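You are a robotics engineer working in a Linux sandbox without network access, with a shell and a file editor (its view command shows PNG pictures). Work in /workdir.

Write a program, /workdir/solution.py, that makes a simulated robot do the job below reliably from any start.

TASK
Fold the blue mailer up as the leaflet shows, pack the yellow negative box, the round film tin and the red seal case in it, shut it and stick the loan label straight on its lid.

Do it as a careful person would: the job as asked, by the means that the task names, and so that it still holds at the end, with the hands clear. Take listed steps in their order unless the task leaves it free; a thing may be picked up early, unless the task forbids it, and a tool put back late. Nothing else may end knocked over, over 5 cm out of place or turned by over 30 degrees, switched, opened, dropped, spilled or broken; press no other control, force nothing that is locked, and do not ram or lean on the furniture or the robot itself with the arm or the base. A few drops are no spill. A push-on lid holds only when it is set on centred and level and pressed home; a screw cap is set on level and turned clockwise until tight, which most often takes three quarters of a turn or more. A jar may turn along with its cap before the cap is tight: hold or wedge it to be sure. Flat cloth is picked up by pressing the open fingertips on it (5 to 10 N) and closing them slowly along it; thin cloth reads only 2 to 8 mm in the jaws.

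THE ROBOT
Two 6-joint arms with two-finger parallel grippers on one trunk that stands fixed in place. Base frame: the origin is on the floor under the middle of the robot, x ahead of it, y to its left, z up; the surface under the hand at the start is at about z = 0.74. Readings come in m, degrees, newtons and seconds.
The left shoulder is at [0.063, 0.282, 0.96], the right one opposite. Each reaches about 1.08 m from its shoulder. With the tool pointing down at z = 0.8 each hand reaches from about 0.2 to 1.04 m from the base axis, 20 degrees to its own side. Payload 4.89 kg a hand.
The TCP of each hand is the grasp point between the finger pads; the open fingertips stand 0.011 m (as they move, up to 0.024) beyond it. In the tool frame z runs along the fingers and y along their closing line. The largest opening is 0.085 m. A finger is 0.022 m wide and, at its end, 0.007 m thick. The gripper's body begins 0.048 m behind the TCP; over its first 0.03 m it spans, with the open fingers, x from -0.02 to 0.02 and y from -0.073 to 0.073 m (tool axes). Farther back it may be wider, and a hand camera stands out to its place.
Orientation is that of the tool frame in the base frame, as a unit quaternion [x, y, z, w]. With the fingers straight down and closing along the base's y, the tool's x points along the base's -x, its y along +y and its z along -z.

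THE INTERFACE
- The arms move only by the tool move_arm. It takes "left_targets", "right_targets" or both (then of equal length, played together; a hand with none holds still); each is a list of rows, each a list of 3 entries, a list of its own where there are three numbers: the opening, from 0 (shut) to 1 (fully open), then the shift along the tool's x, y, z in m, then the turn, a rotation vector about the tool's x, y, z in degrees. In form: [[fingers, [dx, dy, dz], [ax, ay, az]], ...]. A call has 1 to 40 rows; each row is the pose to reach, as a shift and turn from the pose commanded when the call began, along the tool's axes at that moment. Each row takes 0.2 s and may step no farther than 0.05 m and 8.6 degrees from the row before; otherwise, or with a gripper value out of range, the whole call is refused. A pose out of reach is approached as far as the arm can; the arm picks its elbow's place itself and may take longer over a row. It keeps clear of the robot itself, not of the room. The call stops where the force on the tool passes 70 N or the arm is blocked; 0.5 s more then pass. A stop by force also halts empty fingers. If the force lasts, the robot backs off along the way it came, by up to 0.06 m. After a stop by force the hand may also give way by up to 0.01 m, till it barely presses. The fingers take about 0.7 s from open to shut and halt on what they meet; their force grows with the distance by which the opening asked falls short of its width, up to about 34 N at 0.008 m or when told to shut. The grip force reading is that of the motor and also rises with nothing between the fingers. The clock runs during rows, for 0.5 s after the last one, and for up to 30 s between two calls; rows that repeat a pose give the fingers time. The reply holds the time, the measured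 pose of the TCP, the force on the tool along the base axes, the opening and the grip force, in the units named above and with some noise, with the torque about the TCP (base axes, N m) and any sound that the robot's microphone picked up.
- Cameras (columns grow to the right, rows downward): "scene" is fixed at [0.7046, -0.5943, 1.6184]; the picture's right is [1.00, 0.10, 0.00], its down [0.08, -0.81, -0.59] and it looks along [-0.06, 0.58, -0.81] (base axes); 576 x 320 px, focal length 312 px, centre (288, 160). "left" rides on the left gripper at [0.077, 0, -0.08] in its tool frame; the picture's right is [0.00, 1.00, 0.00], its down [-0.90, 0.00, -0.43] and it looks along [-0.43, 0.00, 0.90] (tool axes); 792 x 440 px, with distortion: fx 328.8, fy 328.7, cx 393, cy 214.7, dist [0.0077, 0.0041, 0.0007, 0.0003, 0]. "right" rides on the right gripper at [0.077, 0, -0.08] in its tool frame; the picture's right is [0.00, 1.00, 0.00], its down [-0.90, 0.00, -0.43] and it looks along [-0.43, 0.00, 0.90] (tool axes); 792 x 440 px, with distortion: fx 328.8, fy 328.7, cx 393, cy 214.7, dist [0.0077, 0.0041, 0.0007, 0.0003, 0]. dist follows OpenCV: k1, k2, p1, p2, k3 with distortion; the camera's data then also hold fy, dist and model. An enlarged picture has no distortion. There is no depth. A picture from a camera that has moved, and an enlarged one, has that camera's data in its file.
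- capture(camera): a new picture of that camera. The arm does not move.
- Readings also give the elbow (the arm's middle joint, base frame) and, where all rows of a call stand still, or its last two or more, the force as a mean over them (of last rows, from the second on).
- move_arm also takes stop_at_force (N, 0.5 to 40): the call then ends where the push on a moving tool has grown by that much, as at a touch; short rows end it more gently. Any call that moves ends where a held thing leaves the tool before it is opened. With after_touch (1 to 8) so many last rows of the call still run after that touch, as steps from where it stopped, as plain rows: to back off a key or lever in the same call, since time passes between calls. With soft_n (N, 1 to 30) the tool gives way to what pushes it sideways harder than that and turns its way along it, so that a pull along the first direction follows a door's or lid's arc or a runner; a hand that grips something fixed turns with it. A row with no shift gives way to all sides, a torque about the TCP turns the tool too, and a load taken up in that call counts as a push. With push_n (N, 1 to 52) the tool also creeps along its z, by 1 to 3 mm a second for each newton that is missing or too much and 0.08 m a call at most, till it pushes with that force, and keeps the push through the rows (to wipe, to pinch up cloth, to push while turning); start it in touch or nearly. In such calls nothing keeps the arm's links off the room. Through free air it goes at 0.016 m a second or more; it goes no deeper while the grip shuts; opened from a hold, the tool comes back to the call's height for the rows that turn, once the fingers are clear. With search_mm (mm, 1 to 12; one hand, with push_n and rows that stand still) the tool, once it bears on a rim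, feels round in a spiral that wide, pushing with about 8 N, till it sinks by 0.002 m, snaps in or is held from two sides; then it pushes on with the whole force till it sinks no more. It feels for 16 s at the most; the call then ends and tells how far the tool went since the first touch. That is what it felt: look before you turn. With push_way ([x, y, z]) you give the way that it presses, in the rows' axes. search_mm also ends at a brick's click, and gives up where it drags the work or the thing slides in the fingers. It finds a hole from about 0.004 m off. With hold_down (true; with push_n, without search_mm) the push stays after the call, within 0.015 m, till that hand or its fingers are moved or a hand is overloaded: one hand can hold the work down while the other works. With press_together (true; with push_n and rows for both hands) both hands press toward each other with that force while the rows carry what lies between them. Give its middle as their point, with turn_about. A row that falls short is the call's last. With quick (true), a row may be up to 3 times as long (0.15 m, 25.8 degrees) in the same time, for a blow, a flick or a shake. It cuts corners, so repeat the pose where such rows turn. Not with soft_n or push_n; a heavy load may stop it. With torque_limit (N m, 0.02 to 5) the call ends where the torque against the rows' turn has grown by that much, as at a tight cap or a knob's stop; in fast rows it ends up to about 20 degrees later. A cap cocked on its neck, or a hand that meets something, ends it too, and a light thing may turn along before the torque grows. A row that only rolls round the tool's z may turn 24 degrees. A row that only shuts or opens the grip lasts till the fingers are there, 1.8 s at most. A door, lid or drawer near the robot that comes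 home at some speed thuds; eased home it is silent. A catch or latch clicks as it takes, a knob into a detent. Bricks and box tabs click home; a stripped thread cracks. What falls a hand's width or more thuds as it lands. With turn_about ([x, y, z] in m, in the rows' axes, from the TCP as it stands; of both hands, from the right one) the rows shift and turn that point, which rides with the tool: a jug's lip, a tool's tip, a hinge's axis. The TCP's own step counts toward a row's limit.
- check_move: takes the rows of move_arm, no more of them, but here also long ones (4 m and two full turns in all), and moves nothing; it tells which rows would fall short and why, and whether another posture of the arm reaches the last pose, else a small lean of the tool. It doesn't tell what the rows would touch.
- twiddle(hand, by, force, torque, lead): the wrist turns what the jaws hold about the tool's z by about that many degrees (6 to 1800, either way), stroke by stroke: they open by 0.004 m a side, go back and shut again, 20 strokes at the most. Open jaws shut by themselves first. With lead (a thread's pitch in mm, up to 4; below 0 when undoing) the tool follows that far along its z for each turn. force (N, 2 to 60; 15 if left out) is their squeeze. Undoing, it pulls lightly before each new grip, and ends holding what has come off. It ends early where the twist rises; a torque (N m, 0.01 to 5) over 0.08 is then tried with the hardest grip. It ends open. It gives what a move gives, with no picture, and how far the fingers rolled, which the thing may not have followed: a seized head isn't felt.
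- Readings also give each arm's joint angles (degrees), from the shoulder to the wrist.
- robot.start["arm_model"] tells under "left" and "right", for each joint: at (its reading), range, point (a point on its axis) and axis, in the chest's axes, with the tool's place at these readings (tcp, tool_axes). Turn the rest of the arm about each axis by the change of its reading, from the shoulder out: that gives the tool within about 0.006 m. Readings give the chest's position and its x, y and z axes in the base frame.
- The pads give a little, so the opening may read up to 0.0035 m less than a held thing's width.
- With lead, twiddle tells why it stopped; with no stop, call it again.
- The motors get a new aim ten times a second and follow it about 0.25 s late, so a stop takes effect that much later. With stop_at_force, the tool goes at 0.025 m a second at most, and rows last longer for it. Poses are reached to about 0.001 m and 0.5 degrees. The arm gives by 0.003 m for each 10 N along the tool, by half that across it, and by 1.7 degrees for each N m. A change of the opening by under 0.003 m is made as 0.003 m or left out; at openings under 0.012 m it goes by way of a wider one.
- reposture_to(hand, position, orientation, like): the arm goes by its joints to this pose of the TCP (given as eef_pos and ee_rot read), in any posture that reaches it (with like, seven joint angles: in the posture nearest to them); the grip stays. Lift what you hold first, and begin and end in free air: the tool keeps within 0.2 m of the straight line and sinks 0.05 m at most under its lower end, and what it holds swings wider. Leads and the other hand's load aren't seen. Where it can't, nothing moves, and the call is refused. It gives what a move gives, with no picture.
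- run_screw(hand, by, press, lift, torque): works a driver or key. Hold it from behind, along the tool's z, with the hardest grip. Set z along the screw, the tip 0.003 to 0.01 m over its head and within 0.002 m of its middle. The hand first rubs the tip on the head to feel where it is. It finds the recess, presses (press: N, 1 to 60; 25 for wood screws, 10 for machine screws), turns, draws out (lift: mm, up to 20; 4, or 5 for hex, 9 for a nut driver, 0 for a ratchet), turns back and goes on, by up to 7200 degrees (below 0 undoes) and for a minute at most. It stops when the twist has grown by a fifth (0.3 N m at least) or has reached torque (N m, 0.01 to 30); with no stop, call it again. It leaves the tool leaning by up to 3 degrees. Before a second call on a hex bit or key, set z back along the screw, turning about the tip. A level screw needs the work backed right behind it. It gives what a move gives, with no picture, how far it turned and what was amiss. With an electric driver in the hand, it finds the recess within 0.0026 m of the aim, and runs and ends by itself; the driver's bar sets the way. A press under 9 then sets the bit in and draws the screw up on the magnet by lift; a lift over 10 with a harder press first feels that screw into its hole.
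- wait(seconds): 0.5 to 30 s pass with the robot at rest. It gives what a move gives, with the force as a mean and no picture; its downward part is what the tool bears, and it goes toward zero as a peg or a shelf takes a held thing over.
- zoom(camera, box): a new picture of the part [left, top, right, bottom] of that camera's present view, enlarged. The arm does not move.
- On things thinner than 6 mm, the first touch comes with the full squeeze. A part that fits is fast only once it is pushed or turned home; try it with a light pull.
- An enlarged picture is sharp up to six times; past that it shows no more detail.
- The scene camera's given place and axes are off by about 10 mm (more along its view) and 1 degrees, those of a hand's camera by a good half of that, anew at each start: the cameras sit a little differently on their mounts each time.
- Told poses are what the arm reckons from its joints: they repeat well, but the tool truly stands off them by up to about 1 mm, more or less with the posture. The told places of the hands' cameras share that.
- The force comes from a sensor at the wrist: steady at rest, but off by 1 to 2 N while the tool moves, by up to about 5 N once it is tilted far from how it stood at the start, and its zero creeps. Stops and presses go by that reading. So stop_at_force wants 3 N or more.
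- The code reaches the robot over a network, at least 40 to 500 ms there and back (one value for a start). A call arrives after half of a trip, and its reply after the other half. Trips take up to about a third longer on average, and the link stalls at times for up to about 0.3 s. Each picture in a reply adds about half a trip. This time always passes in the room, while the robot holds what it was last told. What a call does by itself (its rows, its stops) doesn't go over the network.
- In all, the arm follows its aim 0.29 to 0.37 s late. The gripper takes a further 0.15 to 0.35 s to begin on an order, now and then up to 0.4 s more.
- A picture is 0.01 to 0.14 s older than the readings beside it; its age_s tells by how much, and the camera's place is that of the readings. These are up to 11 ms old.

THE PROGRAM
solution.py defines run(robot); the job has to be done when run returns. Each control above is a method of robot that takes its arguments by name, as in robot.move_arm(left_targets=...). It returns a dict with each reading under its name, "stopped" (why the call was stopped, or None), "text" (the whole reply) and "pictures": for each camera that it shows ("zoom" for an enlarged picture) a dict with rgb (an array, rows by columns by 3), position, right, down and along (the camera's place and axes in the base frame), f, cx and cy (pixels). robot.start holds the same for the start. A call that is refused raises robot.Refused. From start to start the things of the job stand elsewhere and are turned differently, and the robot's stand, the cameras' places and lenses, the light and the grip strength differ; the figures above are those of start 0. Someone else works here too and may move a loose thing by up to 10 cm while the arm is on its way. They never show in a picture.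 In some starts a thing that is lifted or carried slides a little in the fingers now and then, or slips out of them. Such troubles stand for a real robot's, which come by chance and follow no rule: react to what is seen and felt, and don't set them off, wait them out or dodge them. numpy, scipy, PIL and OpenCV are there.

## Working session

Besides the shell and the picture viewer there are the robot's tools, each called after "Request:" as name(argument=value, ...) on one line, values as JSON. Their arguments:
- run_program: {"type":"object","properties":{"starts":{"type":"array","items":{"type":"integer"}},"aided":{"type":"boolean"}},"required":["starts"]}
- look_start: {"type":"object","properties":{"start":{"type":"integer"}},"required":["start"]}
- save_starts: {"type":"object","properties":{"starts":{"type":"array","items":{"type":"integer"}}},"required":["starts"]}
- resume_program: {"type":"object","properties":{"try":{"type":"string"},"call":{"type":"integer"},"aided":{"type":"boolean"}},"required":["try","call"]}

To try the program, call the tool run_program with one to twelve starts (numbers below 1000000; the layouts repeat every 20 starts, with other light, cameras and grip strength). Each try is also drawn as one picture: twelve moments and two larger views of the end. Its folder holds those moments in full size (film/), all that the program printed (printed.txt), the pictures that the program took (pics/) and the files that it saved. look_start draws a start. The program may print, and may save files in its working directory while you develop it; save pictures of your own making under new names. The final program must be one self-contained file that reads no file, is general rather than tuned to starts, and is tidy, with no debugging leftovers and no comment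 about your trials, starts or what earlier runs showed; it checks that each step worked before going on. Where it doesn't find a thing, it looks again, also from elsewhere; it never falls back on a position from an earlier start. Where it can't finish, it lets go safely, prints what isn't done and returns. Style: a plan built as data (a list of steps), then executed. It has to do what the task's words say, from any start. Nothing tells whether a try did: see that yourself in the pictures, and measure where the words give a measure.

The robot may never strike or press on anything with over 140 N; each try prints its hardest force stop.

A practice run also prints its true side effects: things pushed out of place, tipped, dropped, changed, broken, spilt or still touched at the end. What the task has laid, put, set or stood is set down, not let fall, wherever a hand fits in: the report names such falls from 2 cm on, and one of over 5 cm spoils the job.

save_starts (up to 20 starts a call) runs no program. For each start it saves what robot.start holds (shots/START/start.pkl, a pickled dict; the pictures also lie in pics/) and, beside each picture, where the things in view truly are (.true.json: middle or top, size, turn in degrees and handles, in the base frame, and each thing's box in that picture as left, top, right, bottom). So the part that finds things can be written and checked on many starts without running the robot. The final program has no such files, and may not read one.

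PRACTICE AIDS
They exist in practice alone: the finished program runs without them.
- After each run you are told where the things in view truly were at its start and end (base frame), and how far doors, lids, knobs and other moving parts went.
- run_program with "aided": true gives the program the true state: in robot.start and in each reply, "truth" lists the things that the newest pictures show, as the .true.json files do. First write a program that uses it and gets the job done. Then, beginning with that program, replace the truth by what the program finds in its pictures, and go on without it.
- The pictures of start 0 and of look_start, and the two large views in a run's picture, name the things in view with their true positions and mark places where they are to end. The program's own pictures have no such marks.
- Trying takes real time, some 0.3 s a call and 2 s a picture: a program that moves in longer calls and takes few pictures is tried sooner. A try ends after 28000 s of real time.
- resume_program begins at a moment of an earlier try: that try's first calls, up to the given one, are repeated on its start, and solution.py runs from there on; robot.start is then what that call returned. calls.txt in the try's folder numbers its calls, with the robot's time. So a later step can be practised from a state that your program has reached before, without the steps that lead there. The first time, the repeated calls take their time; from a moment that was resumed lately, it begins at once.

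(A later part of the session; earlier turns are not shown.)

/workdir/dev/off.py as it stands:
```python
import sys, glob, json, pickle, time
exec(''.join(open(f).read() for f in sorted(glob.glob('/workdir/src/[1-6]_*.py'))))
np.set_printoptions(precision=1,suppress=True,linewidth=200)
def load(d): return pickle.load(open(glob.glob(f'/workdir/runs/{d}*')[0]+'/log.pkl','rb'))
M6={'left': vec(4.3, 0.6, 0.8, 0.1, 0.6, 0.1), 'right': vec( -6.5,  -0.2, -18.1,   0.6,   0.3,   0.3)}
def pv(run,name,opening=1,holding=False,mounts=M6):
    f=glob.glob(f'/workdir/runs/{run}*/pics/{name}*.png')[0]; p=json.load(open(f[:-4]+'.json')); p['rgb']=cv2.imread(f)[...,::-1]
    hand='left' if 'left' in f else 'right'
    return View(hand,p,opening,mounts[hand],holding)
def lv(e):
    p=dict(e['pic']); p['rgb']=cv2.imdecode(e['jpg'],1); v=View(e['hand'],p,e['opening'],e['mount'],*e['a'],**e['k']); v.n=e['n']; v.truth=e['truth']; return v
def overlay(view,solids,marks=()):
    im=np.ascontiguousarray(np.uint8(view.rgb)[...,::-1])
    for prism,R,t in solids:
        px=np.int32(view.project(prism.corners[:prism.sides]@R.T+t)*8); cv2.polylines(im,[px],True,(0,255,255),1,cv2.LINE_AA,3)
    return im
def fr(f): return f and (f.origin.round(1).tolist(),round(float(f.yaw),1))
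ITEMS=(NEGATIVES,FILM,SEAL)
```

```bash
cd /workdir; cat src/3_sight.py; cat /tmp/a.py
```

```text
# ------------------------------------------------------------------------------------------------------------- sight

class View:
    """A hand camera's picture, freed of distortion. `clear` leaves out the fingers, unless what they hold is wanted."""

    def __init__(self, hand, picture, opening, mount, holding=False):
        self.hand = hand
        self.focal = vec(picture['f'], picture.get('fy', picture['f']))
        self.centre = vec(picture['cx'], picture['cy']) - .5
        lens = np.array([[self.focal[0], 0, self.centre[0]], [0, self.focal[1], self.centre[1]], [0, 0, 1]])
        rows, columns = picture['rgb'].shape[:2]
        distortion = vec(*picture.get('dist', [0] * 5))
        u, v = cv2.initUndistortRectifyMap(lens, distortion, None, lens, (columns, rows), cv2.CV_32F)
        self.rgb = cv2.remap(np.float32(picture['rgb']), u, v, cv2.INTER_LINEAR, borderMode=cv2.BORDER_REPLICATE)
        self.told = 1000 * vec(*picture['position']), np.array([picture[k] for k in ('right', 'down', 'along')], float)
        self.remount(mount)
        x, y = np.meshgrid(abs(np.arange(columns) - self.centre[0]), np.arange(rows) - self.centre[1])
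        x, y = x / self.focal[0], y / self.focal[1] - .12
        self.clear = (y < 0) | (x > .47 + 1.4 * y) | ((x < .25 * opening - .03) & (y < .48)) | holding
        self.clear &= (u > 3) & (u < columns - 4) & (v > 3) & (v < rows - 4)

    def remount(self, mount):
        """Corrects the told place of the camera by a shift and a turn along its own axes."""
        position, axes = self.told
        self.position = position + mount[:3] @ axes
        self.axes = Rotation.from_rotvec(np.radians(mount[3:])).as_matrix() @ axes

    def project(self, points):
        local = (points - self.position) @ self.axes.T
        return self.centre + self.focal * local[..., :2] / np.maximum(local[..., 2:], 20)

    def through(self, *windows):
        """The same view, clear only where it looks through all of these convex outlines."""
        view = copy.copy(self)
        for window in windows:
            within = cv2.fillConvexPoly(np.zeros(self.clear.shape, np.uint8), np.int32(self.project(window).round()), 1)
            view.clear = view.clear & (within > 0)
        return view

    def tinted(self, cast):
        """The same view, with blue raised against red by that factor."""
        view = copy.copy(self)
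        view.rgb = self.rgb * np.float32([cast ** -.5, 1, cast ** .5])
        return view

    def rays(self, pixels):
        return np.c_[(pixels - self.centre) / self.focal, np.ones(len(pixels))] @ self.axes


def sample(image, pixels):
    pixels = np.float32(pixels)
    return cv2.remap(np.float32(image), pixels[..., 0], pixels[..., 1], cv2.INTER_LINEAR)


def first_met(view, pixels, solids):
    """For each pixel: whether it should show the colour of the solids, and the depth of what it shows."""
    rays = view.rays(pixels)
    depth, coloured = np.full(len(rays), np.inf), np.zeros(len(rays), bool)
    for prism, R, t in solids:
        slope = rays @ R @ prism.normals.T
        crossing = (prism.offsets - prism.normals @ ((view.position - t) @ R)) / np.where(slope == 0, 1e-9, slope)
        entry = np.where(slope < 0, crossing, -np.inf)
        near = entry.max(1)
        met = (near > 0) & (near < np.where(slope < 0, np.inf, crossing).min(1)) & (near < depth)
        depth[met], coloured[met] = near[met], prism.coloured[entry[met].argmax(1)]
    return coloured, depth


Edges = namedtuple('Edges', 'solid marks normals found expected')


def find_edges(view, colour, solids, reach):
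    """Finds, within `reach` pixels, the visible borders of the solids' colour, which is where `colour` is above 0."""
    solid = np.concatenate([[k] * len(prism.marks) for k, (prism, _, _) in enumerate(solids)])
    marks = np.vstack([prism.marks for prism, _, _ in solids])
    points = np.vstack([prism.marks @ R.T + t for prism, R, t in solids])
    pixels = view.project(points)
    along = view.project(points + np.vstack([prism.tangents @ R.T for prism, R, _ in solids])) - pixels
    along /= np.linalg.norm(along, axis=1, keepdims=True) + 1e-9
    normals = along[:, ::-1] * [1, -1]
    shown, depth = first_met(view, np.vstack([pixels + k * normals for k in (-1.2, -.1, .1, 1.2)]), solids)
    shown, depth = shown.reshape(4, -1), depth.reshape(4, -1)[1:3].min(0)
    border = (shown[0] == shown[1]) & (shown[1] != shown[2]) & (shown[2] == shown[3])
    border &= abs(depth - (points - view.position) @ view.axes[2]) < 2
    border &= sample(view.clear, pixels[None])[0] > .99
    normals[shown[2]] *= -1
    solid, marks, pixels, along, normals = (part[border] for part in (solid, marks, pixels, along, normals))
    if not border.any():
        return Edges(solid, marks, normals, pixels, 0)
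    steps = np.arange(-reach - 2, reach + 2.1, .5)
    line = pixels[:, None] + steps[:, None] * normals[:, None]
    profile = sum(sample(colour, line + k * along[:, None]) for k in (-1.3, 0, 1.3)) / 3
    drop = profile[:, 2:-6] - profile[:, 6:-2]
    inside, outside = profile[:, :-8], np.minimum(profile[:, 6:-2], profile[:, 8:])
    worth = drop * (inside > 3) * (outside < .4 * inside) * (1 - .5 * (steps[4:-4] / reach) ** 2)
    rows, best = np.arange(len(pixels)), worth.argmax(1).clip(1, drop.shape[1] - 2)
    before, peak, after = (drop[rows, best + k] for k in (-1, 0, 1))
    vertex = (before - after) / np.minimum(2 * (before - 2 * peak + after), -1e-6)
    offset = steps[4:-4][best] + .5 * vertex.clip(-1, 1)
    good = worth[rows, best] > 6
    return Edges(solid[good], marks[good], normals[good], (pixels + offset[:, None] * normals)[good], len(pixels))


def fit_edges(views, colours, model, values, spreads, reaches=(8, 4, 2.5, 2.5)):
    """Adjusts `values` so that the solids `model(values)` meet the colour's borders in the views.

    Gives the values and the share of the expected border that was met.
    """
    first = values = vec(*values)
    for reach in reaches:
        edges = [find_edges(view, colour, model(values), reach) for view, colour in zip(views, colours)]

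        def misses(trial):
            _, R, t = zip(*model(trial))
            R, t = np.array(R), np.array(t)
            return np.concatenate([
                ((view.project(np.einsum('nij,nj->ni', R[e.solid], e.marks) + t[e.solid]) - e.found) * e.normals).sum(1)
                for view, e in zip(views, edges)])

        def cost(trial):
            miss = misses(trial) / (reach / 4)
            return np.r_[np.sign(miss) * np.sqrt(np.log1p(miss ** 2)) * reach / 4, (trial - first) / spreads]
        values = least_squares(cost, values, max_nfev=12, ftol=1e-3).x
    return values, (abs(misses(values)) < 1.2).sum() / max(1, sum(e.expected for e in edges))


def drawn(view, solids):
    """The picture, 1 for their colour and 0 for the rest, that the solids should give."""
    image = np.zeros(view.clear.shape, np.float32)
    placed = [(prism, prism.corners @ R.T + t, (view.position - t) @ R) for prism, R, t in solids]
    for prism, corners, eye in sorted(placed, key=lambda entry: entry[1][:, 2].mean()):
        pixels, n = np.int32(view.project(corners) * 8), prism.sides
        for k in np.flatnonzero(prism.normals @ eye > prism.offsets)[::-1]:
            face = pixels[[k, (k + 1) % n, (k + 1) % n + n, k + n]] if k < n else pixels[(k - n) * n:][:n]
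            cv2.fillConvexPoly(image, face, float(prism.coloured[k]), shift=3)
    return image


def match(views, evidence, shapes, around, radius, yaws, cell):
    """Where on the level of `around` a pattern best fits; gives (x, y, yaw) and a score of 1 at most.

    `evidence(view)` runs from -1 to 1. `shapes` are convex outlines, one over the other, each with the evidence
    that it asks for.
    """
    half = int(max(np.linalg.norm(outline, axis=1).max() for outline, _ in shapes) / cell) + 1
    ticks = np.arange(-(radius // cell) - half, radius // cell + half + 1) * cell
    x, y = np.meshgrid(around[0] + ticks, around[1] + ticks, indexing='ij')
    level = np.dstack([x, y, 0 * x + around[2]])
    seen = sum(sample(evidence(view) * view.clear, view.project(level)) for view in views)
    count = sum(sample(view.clear, view.project(level)) for view in views)
    seen, count = seen / np.maximum(count, 1), np.minimum(count, 1)
    best = None, 0
    for yaw in yaws:
        pattern = np.zeros((2 * half + 1,) * 2, np.float32)
        for outline, weight in shapes:
            corners = (np.array(outline) @ turn_z(yaw)[:2, :2].T)[:, ::-1] / cell + half
            cv2.fillConvexPoly(pattern, np.int32(corners * 8), weight, shift=3)
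        pattern /= abs(pattern).sum()
        scores = cv2.matchTemplate(seen, pattern, cv2.TM_CCORR)
        scores /= np.maximum(cv2.matchTemplate(count, abs(pattern), cv2.TM_CCORR), .6) ** .7
        row, column = np.unravel_index(scores.argmax(), scores.shape)
        if scores[row, column] > best[1]:
            best = vec(x[row + half, 0], y[0, column + half], yaw), scores[row, column]
    return best


# ------------------------------------------------------------------------------------------------- seeing the mailer

GOOD_FIT = .6


def blue(view):
    return view.rgb[..., 2] - 1.25 * view.rgb[..., 0]


def blue_evidence(view):
    """1 where the picture shows the mailer's blue, -1 where it shows anything else, its cut edges included."""
    smooth = cv2.GaussianBlur(view.rgb, (0, 0), .6)
    hue = (smooth[..., 2] - smooth[..., 0]) / (np.minimum(smooth.sum(-1), 260) + 10)
    level = np.maximum(cv2.dilate(hue, np.ones((7, 7))), .27)
    return np.clip((hue / level - .525) / .175, -1, 1)


class Mailer:
    """Where the mailer stands and how far its creases are bent."""

    PLACE = ('x', 'y', 'yaw')

    def __init__(self, place, bends):
        self.place, self.bends = vec(*place), dict(bends)
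        self.bends.update({side + part: 90. for side in 'LR' if self.rolled(side) for part in ('top', 'inner')})

    def __getitem__(self, key):
        return self.bends[key] if key in self.bends else self.place[self.PLACE.index(key)]

    def changed(self, changes):
        return Mailer([changes.get(key, self[key]) for key in self.PLACE],
                      {name: changes.get(name, bend) for name, bend in self.bends.items()})

    def frame(self, mirror=False):
        return Frame(*self.place, mirror=mirror)

    def rolled(self, side):
        """An outer wall only stays upright when the inner one is rolled over the ears."""
        return self[side + 'outer'] > 82

    def showing(self):
        """The panels that aren't shut away under others."""
        return [name for name in PANELS if not ('ear' in name and self.rolled(name[0]))
                and not ('wing' in name and self['lid'] > 80)]

    def solids(self, names=None):
        frame = self.frame()
        places = folded(self.bends, frame.R, frame.origin)
        return [(PRISMS[name], *places[name]) for name in names or self.showing()]


def find_blank(views):
    shapes = [(panel.outline, 1.) for panel in PANELS.values()]
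    place, score = match(views, blue_evidence, shapes, (620, 0, TABLE), 400, range(-180, 180, 3), 5)
    return Mailer(place, {name: 0. for name in PANELS if name != 'floor'}) if score > .5 else None


def calibrate(views, mailer):
    """Fits both cameras' mounts together with the flat mailer's place; gives the mailer, the mounts and the fit."""
    def mounts(values):
        return {'left': values[3:9], 'right': values[9:15]}

    def model(values):
        for view in views:
            view.remount(mounts(values)[view.hand])
        return Mailer(values[:3], mailer.bends).solids()
    spreads = vec(50, 50, 20, *[4, 4, 8, .6, .6, .6] * 2)
    values, fit = fit_edges(views, [blue(view) for view in views], model, np.r_[mailer.place, np.zeros(12)], spreads,
                            (20, 12, 8, 4, 2.5, 2.5))
    return Mailer(values[:3], mailer.bends), mounts(values), fit


def track(views, before, expected):
    """The mailer as the views show it, after a step that should have brought about `expected`; and the fit."""
    colours = [blue(view) for view in views]
    weights = [blue_evidence(view) * view.clear for view in views]

    def cover(mailer):
        solids = mailer.solids()
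        return sum(float(np.vdot(drawn(view, solids), weight)) for view, weight in zip(views, weights))

    def scan(mailer, ways, amounts):
        """The best of the changes along `ways`; of equal ones, the smallest."""
        options = [(mailer.changed({key: mailer[key] + way * amount for key, way in ways.items()}), amount)
                   for amount in amounts]
        return max(options, key=lambda option: cover(option[0]) - .5 * abs(option[1]))[0]

    def polish(mailer):
        names = mailer.showing()
        keys = [*Mailer.PLACE, *names[1:]]
        spreads = vec(*(10 if key in Mailer.PLACE or key in expected else 3 for key in keys))
        values, fit = fit_edges(views, colours, lambda trial: mailer.changed(dict(zip(keys, trial))).solids(names),
                                [mailer[key] for key in keys], spreads, (6, 3, 2.5))
        return mailer.changed(dict(zip(keys, values))), fit

    def bend(mailer, names, stride):
        """Scans those creases, each alone and against the next one on, over their whole range or only nearby."""
        for name in [name for name in PANELS if name in names]:
            whole = np.r_[0, np.arange(-60, 125, 6) - mailer[name]]
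            mailer = scan(mailer, {name: 1}, whole if stride == 6 else stride * np.arange(-4, 5))
            for child, panel in PANELS.items():
                if child in names and panel.parent == name and panel.outward == PANELS[name].outward:
                    mailer = scan(mailer, {name: 1, child: -1}, stride * np.arange(-4, 5))
        return mailer

    def settle(mailer, strides, loose):
        for stride in strides:
            for key in Mailer.PLACE:
                mailer = scan(mailer, {key: .5 if key == 'yaw' else 1}, stride * np.arange(-3, 4))
        return polish(bend(bend(mailer, loose, 6), {*loose, 'back', 'lid', 'flap'}, 1.5))

    def best(*results):
        return max(results, key=lambda result: result[1] * max(cover(result[0]), 1))

    starts = [before.changed(expected), before] if expected else [before]
    mailer, fit = best(*(settle(start, (4, 2), expected) for start in starts))
    if fit < .82:
        mailer, fit = best((mailer, fit), settle(mailer, (2,), {'back', 'lid', 'flap', *expected}),
                           settle(starts[0], (4, 2), ()))
    if fit < GOOD_FIT:
        mailer, fit = best((mailer, fit), *(settle(start, (30, 20, 12, 8, 4, 2), expected) for start in starts))
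    return mailer, fit


# ----------------------------------------------------------------------------------------------- seeing other things

def channels(view):
    return np.moveaxis(view.rgb, -1, 0)


def yellow(view):
    r, g, b = channels(view)
    return np.minimum(r, g) - 1.6 * b - 8


def red(view):
    r, g, b = channels(view)
    return r - 1.5 * np.maximum(g, b) - 5


def green(view):
    r, g, b = channels(view)
    return g - 1.08 * np.maximum(r, b) - 1


def silver(view):
    return np.minimum(view.rgb.min(-1) - .76 * view.rgb.max(-1), .3 * (view.rgb.max(-1) - 70))


def pale(view):
    """In the mailer the tin mirrors the blue, yet it stays far paler."""
    r, g, b = channels(view)
    return np.minimum(r - .45 * b, b - .6 * r)


def bright(view):
    white = view.rgb[..., 2]
    return white - .7 * np.maximum(cv2.dilate(cv2.blur(white, (3, 3)), np.ones((25, 25))), 70)


def paper(view):
    r, g, b = channels(view)
    return np.minimum(np.minimum(b - .76 * r, r - .76 * b), .5 * bright(view))


def circle(diameter):
    return [(diameter / 2 * cos(angle), diameter / 2 * sin(angle)) for angle in range(0, 360, 15)]


def plate(length, width, ring):
    """The pattern of a rectangle of one colour on a ground of another."""
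    return [(rectangle(length + 2 * ring, width + 2 * ring), -1.), (rectangle(length, width), 1.)]


def labelled(length, width, sticker):
    """The pattern of a coloured thing with a white sticker."""
    return [(rectangle(length + 8, width + 8), -.5), (rectangle(length, width), 1.), (sticker, -.9)]


# A thing is found by the pattern of its colour, and then placed exactly by the outline of its bright part.
Look = namedtuple('Look', 'colour shapes bright_part yaws')
HALF_TURN = range(-90, 90, 5)
YELLOW_BOX = Look(yellow, labelled(105, 48, rectangle(80, 30)), rectangle(80, 29.5), HALF_TURN)
RED_CASE = Look(red, labelled(70, 46, rectangle(54, 28)), rectangle(54, 28.5), HALF_TURN)
TIN = Look(silver, [(circle(74), -1.), (circle(56), 1.)], circle(56), [0])
PACKED_TIN = Look(pale, [(circle(72), -.4), (circle(56), 1.)], None, [0])
FELT = Look(green, plate(130, 228, 15) + [(rectangle(90, 228), .15)], None, HALF_TURN)
LABEL = Look(paper, plate(92, 114, 16), rectangle(92, 114), HALF_TURN)
FEEDER_TOP = TABLE + 75
CASTS = {1.: 1., .86: .75, 1.16: .75, 1.35: .75}  # white balances for cool or warm light, with the trust put in each


def locate(views, look, around, radius, least=.45):
    """A thing whose top is level with `around`, as a frame on the middle of that top; None if it isn't there."""
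    def evidence(view):
        return np.tanh(look.colour(view) / (.02 * view.rgb.sum(-1) + 2))

    def attempt(cast):
        found, fit = match([view.tinted(cast) for view in views], evidence, look.shapes, around, radius, look.yaws, 2)
        return found, fit * CASTS[cast]
    place, score = max(map(attempt, CASTS), key=lambda result: result[1])
    if score < least:
        return None
    if look.bright_part:
        prism = Prism(look.bright_part, .1)
        place, _ = fit_edges(views, [bright(view) for view in views],
                             lambda trial: [(prism, turn_z(trial[2]), vec(*trial[:2], around[2]))], place, vec(5, 5, 5))
    return Frame(*place, around[2])


def locate_label(views, around, radius):
    """The label on its feeder; its X runs from its free edge toward the feeder's dark top."""
    label = locate(views, LABEL, around, radius)
    if label:
        patch = np.dstack(np.meshgrid(np.arange(54, 86, 4), np.arange(-40, 41, 8), [0]))

        def warmth(yaw):
            pixels = views[0].project(Frame(*label.origin[:2], yaw, around[2])(patch))
            return np.median(sample(views[0].rgb[..., 0] - views[0].rgb[..., 2], pixels))
        label = Frame(*label.origin[:2], wrap(min(label.yaw, label.yaw + 180, key=warmth)), around[2])
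    return label


exec(open('/workdir/dev/t_light.py').read())
cv2.setNumThreads(1)
def soft(x,view): return np.tanh(x/(.02*view.rgb.sum(-1)+2))
def three(colour,w=.66,dim=70):
    def ev(view):
        hi=view.rgb.max(-1); c=colour(view)
        white=np.minimum(np.minimum(view.rgb.min(-1)-w*hi,.3*(hi-dim)),-c)
        return soft(c.clip(0),view)-soft(white.clip(0),view)
    return ev
def yel(k,o=8):
    def f(view):
        r,g,b=channels(view); return np.minimum(r,g)-k*b-o
    return f
def rd(k,o=5):
    def f(view):
        r,g,b=channels(view); return r-k*np.maximum(g,b)-o
    return f
def rd2(k,o=5):
    def f(view):
        r,g,b=channels(view); return np.minimum(r-k*np.maximum(g,b)-o, 2*(b+.35*(r-b)-g))
    return f
if sys.argv[1]=='a':
    C=list(cases('yellow negative box')); sh=lambda ring:[(rectangle(113,56),ring),(rectangle(105,48),1.),(rectangle(80,30),-1.)]
    for k in (1.2,1.3,1.4):
        print('yellow',k); evaluate(C,three(yel(k)),sh(0.),range(-90,90,6),far=52,radius=200)
else:
    C=list(cases('red seal case')); sh=[(rectangle(70,46),1.),(rectangle(54,28),-1.)]
    for f,k in ((rd,1.3),(rd,1.4),(rd2,1.2),(rd2,1.3)):
        print('red',f.__name__,k); evaluate(C,three(f(k)),sh,range(-90,90,6),radius=200)
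```

```bash
cd /workdir; cat src/4_job.py; cat dev/t_light.py; wc -l src/*.py
```

```text
# ------------------------------------------------------------------------------------------- what is known of the job

PARKED = looking((-20, 0, 60), 440, 270, 38)
LOOKOUTS = ((640, 330), (760, 300), (500, 330), (640, 480), (640, 80))


class Job:
    """The arms, the cameras and all that they have found."""

    def __init__(self, robot):
        self.robot, self.rig = robot, Rig(robot)
        self.mounts = {hand: np.zeros(6) for hand in HANDS}
        self.mailer = self.tray = self.feeder = self.thing = self.depth = None
        self.views, self.finished, self.tries, self.doubted = [], set(), 0, False

    def view(self, hand, holding=False):
        picture = self.robot.capture(camera=hand)['pictures'][hand]
        return View(hand, picture, self.rig.width(hand) / FULL_OPENING, self.mounts[hand], holding)

    def park(self, pose=PARKED):
        """Both hands go up beside the mailer, from where their cameras see all of it."""
        x, y, yaw = self.mailer.place
        poses = {hand: Frame(x, y, np.clip(yaw, -15, 15), mirror=hand == 'left')(pose) for hand in HANDS}
        try:
            self.rig.glide(poses)
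        except Hitch:
            self.retreat()
            for hand in HANDS:
                self.rig.unwind(hand, poses[hand])
            self.rig.glide(poses)

    def look(self, expected):
        """Finds the mailer anew, after a step that should have left its place and creases as in `expected`."""
        for pose in (PARKED, PARKED, shifted(PARKED, vec(-60, -20, 30))):
            self.park(pose)
            self.views = [self.view(hand) for hand in HANDS]
            before = self.mailer
            self.mailer, fit = track(self.views, before, expected)
            if fit >= GOOD_FIT and np.linalg.norm(self.mailer.place - before.place) < 150:
                return
        raise Hitch('the mailer is not to be made out')

    def in_place(self, hand):
        """Whether that hand's camera shows the mailer where it was last seen."""
        view = self.view(hand)
        seen = ((blue_evidence(view) > .5) & (blue(view) > 18) & view.clear)[::8, ::8]
        _, depth = first_met(view, 8. * np.argwhere(np.ones_like(seen))[:, ::-1], self.mailer.solids())
        expected = cv2.dilate(np.uint8(depth < np.inf).reshape(seen.shape), np.ones((5, 5))) > 0
        return (seen & ~expected).sum() < .04 * seen.sum() + 25

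    def confirm(self, hand):
        """A glance just before a hand comes down. The full look that follows a doubt settles it."""
        self.doubted = not self.doubted and not self.in_place(hand)
        if self.doubted:
            raise Hitch('the mailer has been moved')

    def search(self, hand, finder, height, last=None):
        """Looks for a thing where it was last seen and then all over that hand's side, and then from straight above."""
        sign = 1 if hand == 'left' else -1
        spots = [(x, sign * y) for x, y in LOOKOUTS]
        for x, y in ([last.origin[:2]] if last else []) + spots:
            found = Frame(x, y, 0, height)
            for distance, radius in ((430, 260), (330, 60)):
                self.rig.glide({hand: looking(found.origin, distance, 180 - 50 * sign, 8)})
                found = finder([self.view(hand)], found.origin, radius)
                if not found:
                    break
            else:
                return found
        raise Hitch('a thing is not to be found')

    def obstacles(self):
        """What stands beside the mailer, as (frame, middle, half size, height)."""
        found = ((self.tray, (0, 0), (76, 126), 24), (self.feeder, (24, 0), (70, 60), 76),
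                 (self.thing, (0, 0), (60, 45), 24))
        return [obstacle for obstacle in found if obstacle[0]]

    def retreat(self):
        """Lets go of the mailer and lifts the hands clear."""
        for hand in HANDS:
            if self.rig.width(hand) > 1.5 and self.rig.grip(hand) > 5:
                wider = min(1., self.rig.width(hand) / FULL_OPENING + .2)
                self.rig.play({hand: self.rig.aim[hand]._replace(g=wider)}, settle=4)
        for hand in sorted(HANDS, key=lambda hand: -self.rig.aim[hand].p[2]) * 2:
            pose = self.rig.measured(hand)
            if pose.p[2] < TABLE + 250:
                back = shifted(pose, -25 * pose.R[:, 2])
                self.rig.play({hand: [back, shifted(back, (TABLE + 275 - back.p[2]) * UP)]}, step=15)


def survey(job):
    """Finds the flat mailer, the tray and the label, and checks the cameras' mounts against the mailer's outline.

    Where they stand also tells over what range of x the table is sure to be there and free.
    """
    job.mounts = {hand: np.zeros(6) for hand in HANDS}
    x = (640, 520, 760)[job.tries % 3]
    job.rig.glide({'left': looking((x, 210, TABLE), 500, 180, 5), 'right': looking((x, -210, TABLE), 500, 180, 5)})
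    views = [job.view(hand) for hand in HANDS]
    job.mailer = find_blank(views)
    if not job.mailer:
        raise Hitch('the mailer is not to be found')
    job.park()
    mailer, mounts, fit = calibrate(views + [job.view(hand) for hand in HANDS], job.mailer)
    if fit < .7:
        job.mailer = None
        raise Hitch('the pictures of the mailer disagree')
    job.mailer, job.mounts = mailer, mounts
    job.tray = job.search('left', lambda views, *where: locate(views, FELT, *where), TABLE + 5)
    job.feeder = job.search('right', locate_label, FEEDER_TOP)
    standing = (mailer.frame(), FLOOR), (job.tray, rectangle(150, 250))
    job.depth = (min(frame(vec(*corner, 0))[0] for frame, corners in standing for corner in corners),
                 mailer.frame()(low_points(mailer))[:, 0].max())
    job.finished.add('survey')


# ------------------------------------------------------------------------------------------------------- making room

# What a step needs: the points that the hands sweep, the greatest X that they work at, and the least and greatest x.
Room = namedtuple('Room', 'swept farthest xs')
ARM_BASES = np.array([(60, 420), (60, -420)])
REACH = 880
ON_FLOOR = against((-8, 55, BOARD), lean(90, 20, 90))
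ON_RIM = tip_at((10, 114, RIM + 2), lean(90, 18, 90))
HOLDERS = [(x, y, 60) for x in (-32, 16) for y in (-195, 195)]  # the cameras of hands that bear on the mailer


def low_points(mailer):
    """The mailer's outline, once as low as the tray and once as low as the feeder."""
    points = np.vstack([np.vstack([PRISMS[name].corners, PRISMS[name].marks]) @ R.T + t
                        for name, (R, t) in folded(mailer.bends).items()])
    points = points[np.argsort(-np.hypot(points[:, 0], points[:, 1]))]

    def outermost(layer):
        sectors = np.degrees(np.arctan2(layer[:, 1], layer[:, 0])) // 3
        return layer[np.unique(sectors, return_index=True)[1]]
    return np.unique(np.vstack([outermost(points[points[:, 2] < height]) for height in (32, 84)]), axis=0)


def set_out(places, points):
    """The x and y in the room of points of the mailer's frame, for each of many places of the mailer."""
    places, points = np.float32(places), np.float32(points)
    turn = np.radians(places[:, 2:])
    return (places[:, :1] + np.cos(turn) * points[:, 0] - np.sin(turn) * points[:, 1],
            places[:, 1:2] + np.sin(turn) * points[:, 0] + np.cos(turn) * points[:, 1])


def clearance(job, places, points):
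    least = np.full(len(places), 100.)
    for frame, middle, half, height in job.obstacles():
        seen = np.c_[frame.local(np.c_[places[:, :2], 0 * least])[:, :2] - middle, places[:, 2] - frame.yaw]
        along, across = (abs(part) - size for part, size in zip(set_out(seen, points[points[:, 2] < height + 8]), half))
        least = np.minimum(least, np.maximum(np.maximum(along, across), .707 * (along + across)).min(1, initial=100))
    return least


def lacks(job, places, room):
    """By how much the mailer at these places misses each thing that a step needs; below 0 it has that much to spare."""
    points = np.vstack([low_points(job.mailer), HOLDERS, np.reshape(room.swept, (-1, 3))])
    x, y = set_out(places, [*FLOOR, (room.farthest, 50), (room.farthest, -50)])
    reach = np.hypot(x[:, 4:] - ARM_BASES[:, 0], y[:, 4:] - ARM_BASES[:, 1]).min(1)
    return np.array([3 - clearance(job, places, points),
                     job.depth[0] - 20 - x[:, :4].min(1), x[:, 4] - job.depth[1] + 20,
                     reach - REACH + 8 * job.tries,
                     room.xs[0] - places[:, 0], places[:, 0] - room.xs[1],
                     4 * (abs(places[:, 2]) - 15)])


def best_place(job, rooms):
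    """A place to drag the mailer straight to, which suits the first of `rooms` and if possible the later ones."""
    now = job.mailer.place
    grid = np.meshgrid(np.arange(*rooms[0].xs, 8.) + 5, np.arange(-220, 240, 5.), np.arange(-12, 13, 4.))
    places = np.stack(grid, -1).reshape(-1, 3)
    lack = lacks(job, places, rooms[0])
    cost = (20 * (lack + 4).clip(0) + 3 * (lack + 14).clip(0)).sum(0)
    cost += abs(places[:, 2]) + .05 * abs(places[:, 0] - 580) + .03 * np.linalg.norm(places - now, axis=1)
    order = np.argsort(cost)[:2000]
    places, cost = places[order], cost[order]
    for room in rooms[1:]:
        cost += np.minimum((lacks(job, places, room) + 6).clip(0).sum(0), 25)
    points = np.vstack([low_points(job.mailer), HOLDERS])
    free = min(clearance(job, now[None], points)[0], 5)
    for share in np.linspace(.1, 1, 10):
        cost += 30 * (free - clearance(job, now + share * (places - now), points)).clip(0)
    return places[cost.argmin()]


def dragging(mailer, side):
    """Where a finger bears to drag the mailer: far out, or it would not turn it. The pose is that of the left side."""
    if 8 < mailer[side + 'outer'] and not mailer.rolled(side):
        return ON_FLOOR
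    return tip_at((-8, 105, RIM) if mailer.rolled(side) else (-8, 145, BOARD), lean(90, 0, 90))


def drag(job, goal):
    """Slides the mailer over the table under two fingers; they go a little farther, since they creep on the card."""
    rig, start = job.rig, job.mailer.place
    goal = start + 1.08 * (goal - start)
    poses = {hand: dragging(job.mailer, side) for hand, side in zip(HANDS, 'LR')}

    def both(places, *offsets):
        return {hand: [Frame(*place, mirror=hand == 'right')(shifted(pose, vec(*offset)))
                       for place in places for offset in offsets] for hand, pose in poses.items()}
    rig.glide(both([start], (-25, 15, 90)))
    job.confirm('left')
    rig.glide(both([start], (-5, 3, 20), (0, 0, 6)), step=20)
    for hand, pose in poses.items():
        poses[hand] = shifted(pose, (rig.feel(hand, -14 * UP).p[2] - TABLE - pose.p[2]) * UP)
    rig.go(both([start], (0, 0, -4)), settle=1)
    rig.go(both(np.linspace(start, goal, 9)[1:], (0, 0, -4)), step=10, settle=1)
    rig.glide(both([goal], (0, 0, 12), (-25, 15, 90)), step=20)


def make_room(job, rooms):
    last = np.inf
    for _ in range(4):
        place = job.mailer.place
        if lacks(job, place[None], rooms[0]).max() <= 0 or np.linalg.norm(place - last) < 3:
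            return
        goal, last = best_place(job, rooms), place
        if np.linalg.norm(goal - place) < 5:
            return
        drag(job, goal)
        job.look(dict(zip(Mailer.PLACE, goal)))


exec(open('/workdir/dev/off.py').read())
import os
RAD={'yellow negative box':52,'red seal case':40,'round film tin':28,'loan label':70,'pine loan tray':120}
Z={'left':np.zeros(6),'right':np.zeros(6)}
def shot(s,cam):
    d=f'/workdir/shots/{s}'; p=json.load(open(f'{d}/pics/000_{cam}.json')); p['rgb']=cv2.imread(f'{d}/pics/000_{cam}.png')[...,::-1]
    return View(cam,p,1,np.zeros(6)),json.load(open(f'{d}/pics/000_{cam}.true.json'))['things']
STARTS=sorted(int(os.path.basename(d)) for d in glob.glob('/workdir/shots/*'))
def top_of(t): return vec(t['centre'][0]*1000,t['centre'][1]*1000,1000*t['foot_top_z'][1] if 'tray' not in t['name'] else 745)
def cases(name):
    for s in STARTS:
        for cam in HANDS:
            truth=json.load(open(f'/workdir/shots/{s}/pics/000_{cam}.true.json'))['things']
            t=[t for t in truth if t['name']==name]
            if not t: continue
            top=top_of(t[0]); v,_=shot(s,cam); r=RAD[name]
            ring=top+np.array([(r*cos(a),r*sin(a),0) for a in range(0,360,30)])
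            if sample(v.clear,v.project(ring)[None]).min()<.9 or np.linalg.norm(v.position-top)>540: continue
            yield f'{s}{cam[0]}',v,top,t[0]
    if 'label' not in name:
        top={'yellow negative box':vec(664,367,762),'red seal case':vec(678,529,761),'round film tin':vec(671,448,762),'pine loan tray':vec(671,447,745)}[name]
        for n in (262,264,268,270,286): yield f'91130:{n}',pv('061_start91130',f'{n}_left',1,False,Z),top,{'yaw':175}
def score_map(views,evidence,shapes,around,radius,yaws,cell=2):
    half = int(max(np.linalg.norm(outline, axis=1).max() for outline, _ in shapes) / cell) + 1
    ticks = np.arange(-(radius // cell) - half, radius // cell + half + 1) * cell
    x, y = np.meshgrid(around[0] + ticks, around[1] + ticks, indexing='ij')
    level = np.dstack([x, y, 0 * x + around[2]])
    seen = sum(sample(evidence(view) * view.clear, view.project(level)) for view in views)
    count = sum(sample(view.clear, view.project(level)) for view in views)
    seen, count = seen / np.maximum(count, 1), np.minimum(count, 1)
    best=-1
    for yaw in yaws:
        pattern = np.zeros((2 * half + 1,) * 2, np.float32)
        for outline, weight in shapes:
            corners = (np.array(outline) @ turn_z(yaw)[:2, :2].T)[:, ::-1] / cell + half
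            cv2.fillConvexPoly(pattern, np.int32(corners * 8), weight, shift=3)
        pattern /= abs(pattern).sum()
        scores = cv2.matchTemplate(seen, pattern, cv2.TM_CCORR)
        scores /= np.maximum(cv2.matchTemplate(count, abs(pattern), cv2.TM_CCORR), .6) ** .7
        best=np.maximum(best,scores)
    return best,np.hypot(x-around[0],y-around[1])[half:-half,half:-half]
def old_evidence(look): return lambda view: np.tanh(look.colour(view) / (.02 * view.rgb.sum(-1) + 2))
def evaluate(C,evidence,shapes,yaws,casts={1.:1.},far=48,radius=220,show=6,near=30):
    T=[];F=[]
    for tag,v,top,t in C:
        ms=[(score_map([v.tinted(c)],evidence,shapes,top,radius,yaws),w) for c,w in casts.items()]
        m=np.max([a*w for (a,d),w in ms],0); d=ms[0][0][1]
        T.append(m[d<near].max()); F.append(m[d>far].max())
    T,F=np.array(T),np.array(F)
    print('  true min/p2/p10/med',np.percentile(T,[0,2,10,50]).round(2).tolist(),' false med/p90/p98/max',np.percentile(F,[50,90,98,100]).round(2).tolist(),'beaten',(F>T).sum(),'of',len(T))
    print('  worst',[(C[k][0],round(float(T[k]),2),round(float(F[k]),2)) for k in np.argsort(T)[:show]],flush=True)
    return T,F
def crops(C,order,out,size=90,n=40):
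    ims=[]
    for k in order[:n]:
        tag,v,top,t=C[k]; x,y=np.meshgrid(np.linspace(-size,size,140),np.linspace(size,-size,140))
        im=np.uint8(sample(v.rgb,v.project(top+np.dstack([x,y,0*x]))))[...,::-1].copy(); cv2.putText(im,tag,(2,11),0,.4,(255,0,255),1); ims.append(im)
    ims+=[0*ims[0]]*(-len(ims)%10)
    im=np.vstack([np.hstack(ims[i:i+10]) for i in range(0,len(ims),10)])
    if out: cv2.imwrite(out,im)
    return im
  223 src/1_geometry.py
  153 src/2_rig.py
  389 src/3_sight.py
  226 src/4_job.py
  590 src/5_steps.py
  134 src/6_plan.py
 1715 total
```

```bash
cd /workdir; grep -n "YELLOW_BOX\|RED_CASE\|PACKED_TIN\|TIN\b\|locate(" src/*.py; sed -n 1,400p src/5_steps.py | grep -n "def " ; cat dev/t_warm6.py
```

```text
src/3_sight.py:349:YELLOW_BOX = Look(yellow, labelled(105, 48, rectangle(80, 30)), rectangle(80, 29.5), HALF_TURN)
src/3_sight.py:350:RED_CASE = Look(red, labelled(70, 46, rectangle(54, 28)), rectangle(54, 28.5), HALF_TURN)
src/3_sight.py:351:TIN = Look(silver, [(circle(74), -1.), (circle(56), 1.)], circle(56), [0])
src/3_sight.py:352:PACKED_TIN = Look(pale, [(circle(72), -.4), (circle(56), 1.)], None, [0])
src/3_sight.py:359:def locate(views, look, around, radius, least=.45):
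src/3_sight.py:379:    label = locate(views, LABEL, around, radius)
src/4_job.py:109:    job.tray = job.search('left', lambda views, *where: locate(views, FELT, *where), TABLE + 5)
src/5_steps.py:245:NEGATIVES = Item('yellow negative box', YELLOW_BOX, YELLOW_BOX, 48, 17, (1.5, -30), -66)
src/5_steps.py:246:FILM = Item('round film tin', TIN, PACKED_TIN, 56, 17, (23, 30), 63)
src/5_steps.py:247:SEAL = Item('red seal case', RED_CASE, RED_CASE, 46, 16, (-8, 2), None)
src/5_steps.py:258:    found = locate(views, item.packed_look, frame(top * UP), 90, least=.5)
src/5_steps.py:259:    return found and vec(*frame.local(found.origin)[:2], 0 if item.look is TIN else wrap(found.yaw - frame.yaw, 180))
src/5_steps.py:279:        found = locate(views, item.look, around, radius)
src/5_steps.py:291:    bearing = job.tray.yaw - 60 * (job.tries // 2) if look is TIN else found.yaw
src/5_steps.py:297:        found = locate([job.view('left', holding=True)], look, before.origin, radius)
src/5_steps.py:302:        bearing = bearing if item.look is TIN else found.yaw
src/5_steps.py:373:        return against((x + 3 * (item.look is not TIN), way * (item.width / 2 + 10) - middle, z), GRIP)
src/5_steps.py:509:    found = locate(views, LABEL, frame(LABEL_SPOT), 60)
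10:def pry(work, pose, out, edge, highest, level=None):
31:def nearer_side(job):
35:def raise_lid(work):
40:    def edge(angle, preload=0):
43:    def pinching(back, g=0., lid=0):
70:def fold_back(job):
89:def fold_front(job):
93:    def edge(angle, preload=0):
96:    def pressing(angle, y=-75, by=25):
115:def fold_ears(side, job):
118:    def front_ear(angle):
142:def square_walls(job):
150:    def front(angle):
153:    def back(angle, r, by):
156:    def inside(name, x, R):
180:def stand_side(work):
184:    def edge(inner, preload=0, outer=0):
187:    def rolling(outer, inner, g, x, by):
208:def roll_side(side, job):
215:    def astride(g, z):
254:def packed(job, item):
262:def gripping(item, x, y, z):
267:def holds(rig, item):
271:def find(job, item):
278:    def outside(views, around, radius):
287:def pick(job, item):
316:def set_down(rig, item, drop):
323:def let_go(rig, item):
328:def draw_in(job, item, x, y):
341:def pack(item, job):
366:def slide(item, job):
372:    def behind(middle, z):
384:def fold_wing(side, job):
391:    def off(distance):
394:    def wing(angle, toward):
exec(open('/workdir/dev/off.py').read())
import types
NEW=dict(CASTS); n=diff=0
for f in sorted(glob.glob('/workdir/runs/05[789]*/log.pkl')):
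    L=pickle.load(open(f,'rb')); V={e['n']:e for e in L if e['kind']=='view'}; k=0
    for e in L:
        if e['kind']=='step': k=e['k']
        if e['kind']=='track' and e['fit']>.6 and (7<=k<=12 and len(e['ns'])==2 or k>=16):
            job=types.SimpleNamespace(mailer=Mailer(*e['got']),views=[lv(V[i]) for i in e['ns']])
            fs=[partial(packed,job,i) for i in ITEMS] if k<=12 else [partial(label_on_lid,job,job.views)]
            for j,fn in enumerate(fs):
                CASTS={1.:1.}; a=fn(); CASTS=NEW; b=fn(); n+=1
                if (a is None)!=(b is None) or a is not None and abs(a-b).max()>1.5:
                    diff+=1; print(f.split('/')[-2],k,e['ns'],j,a,b,flush=True)
print(n,diff)
```

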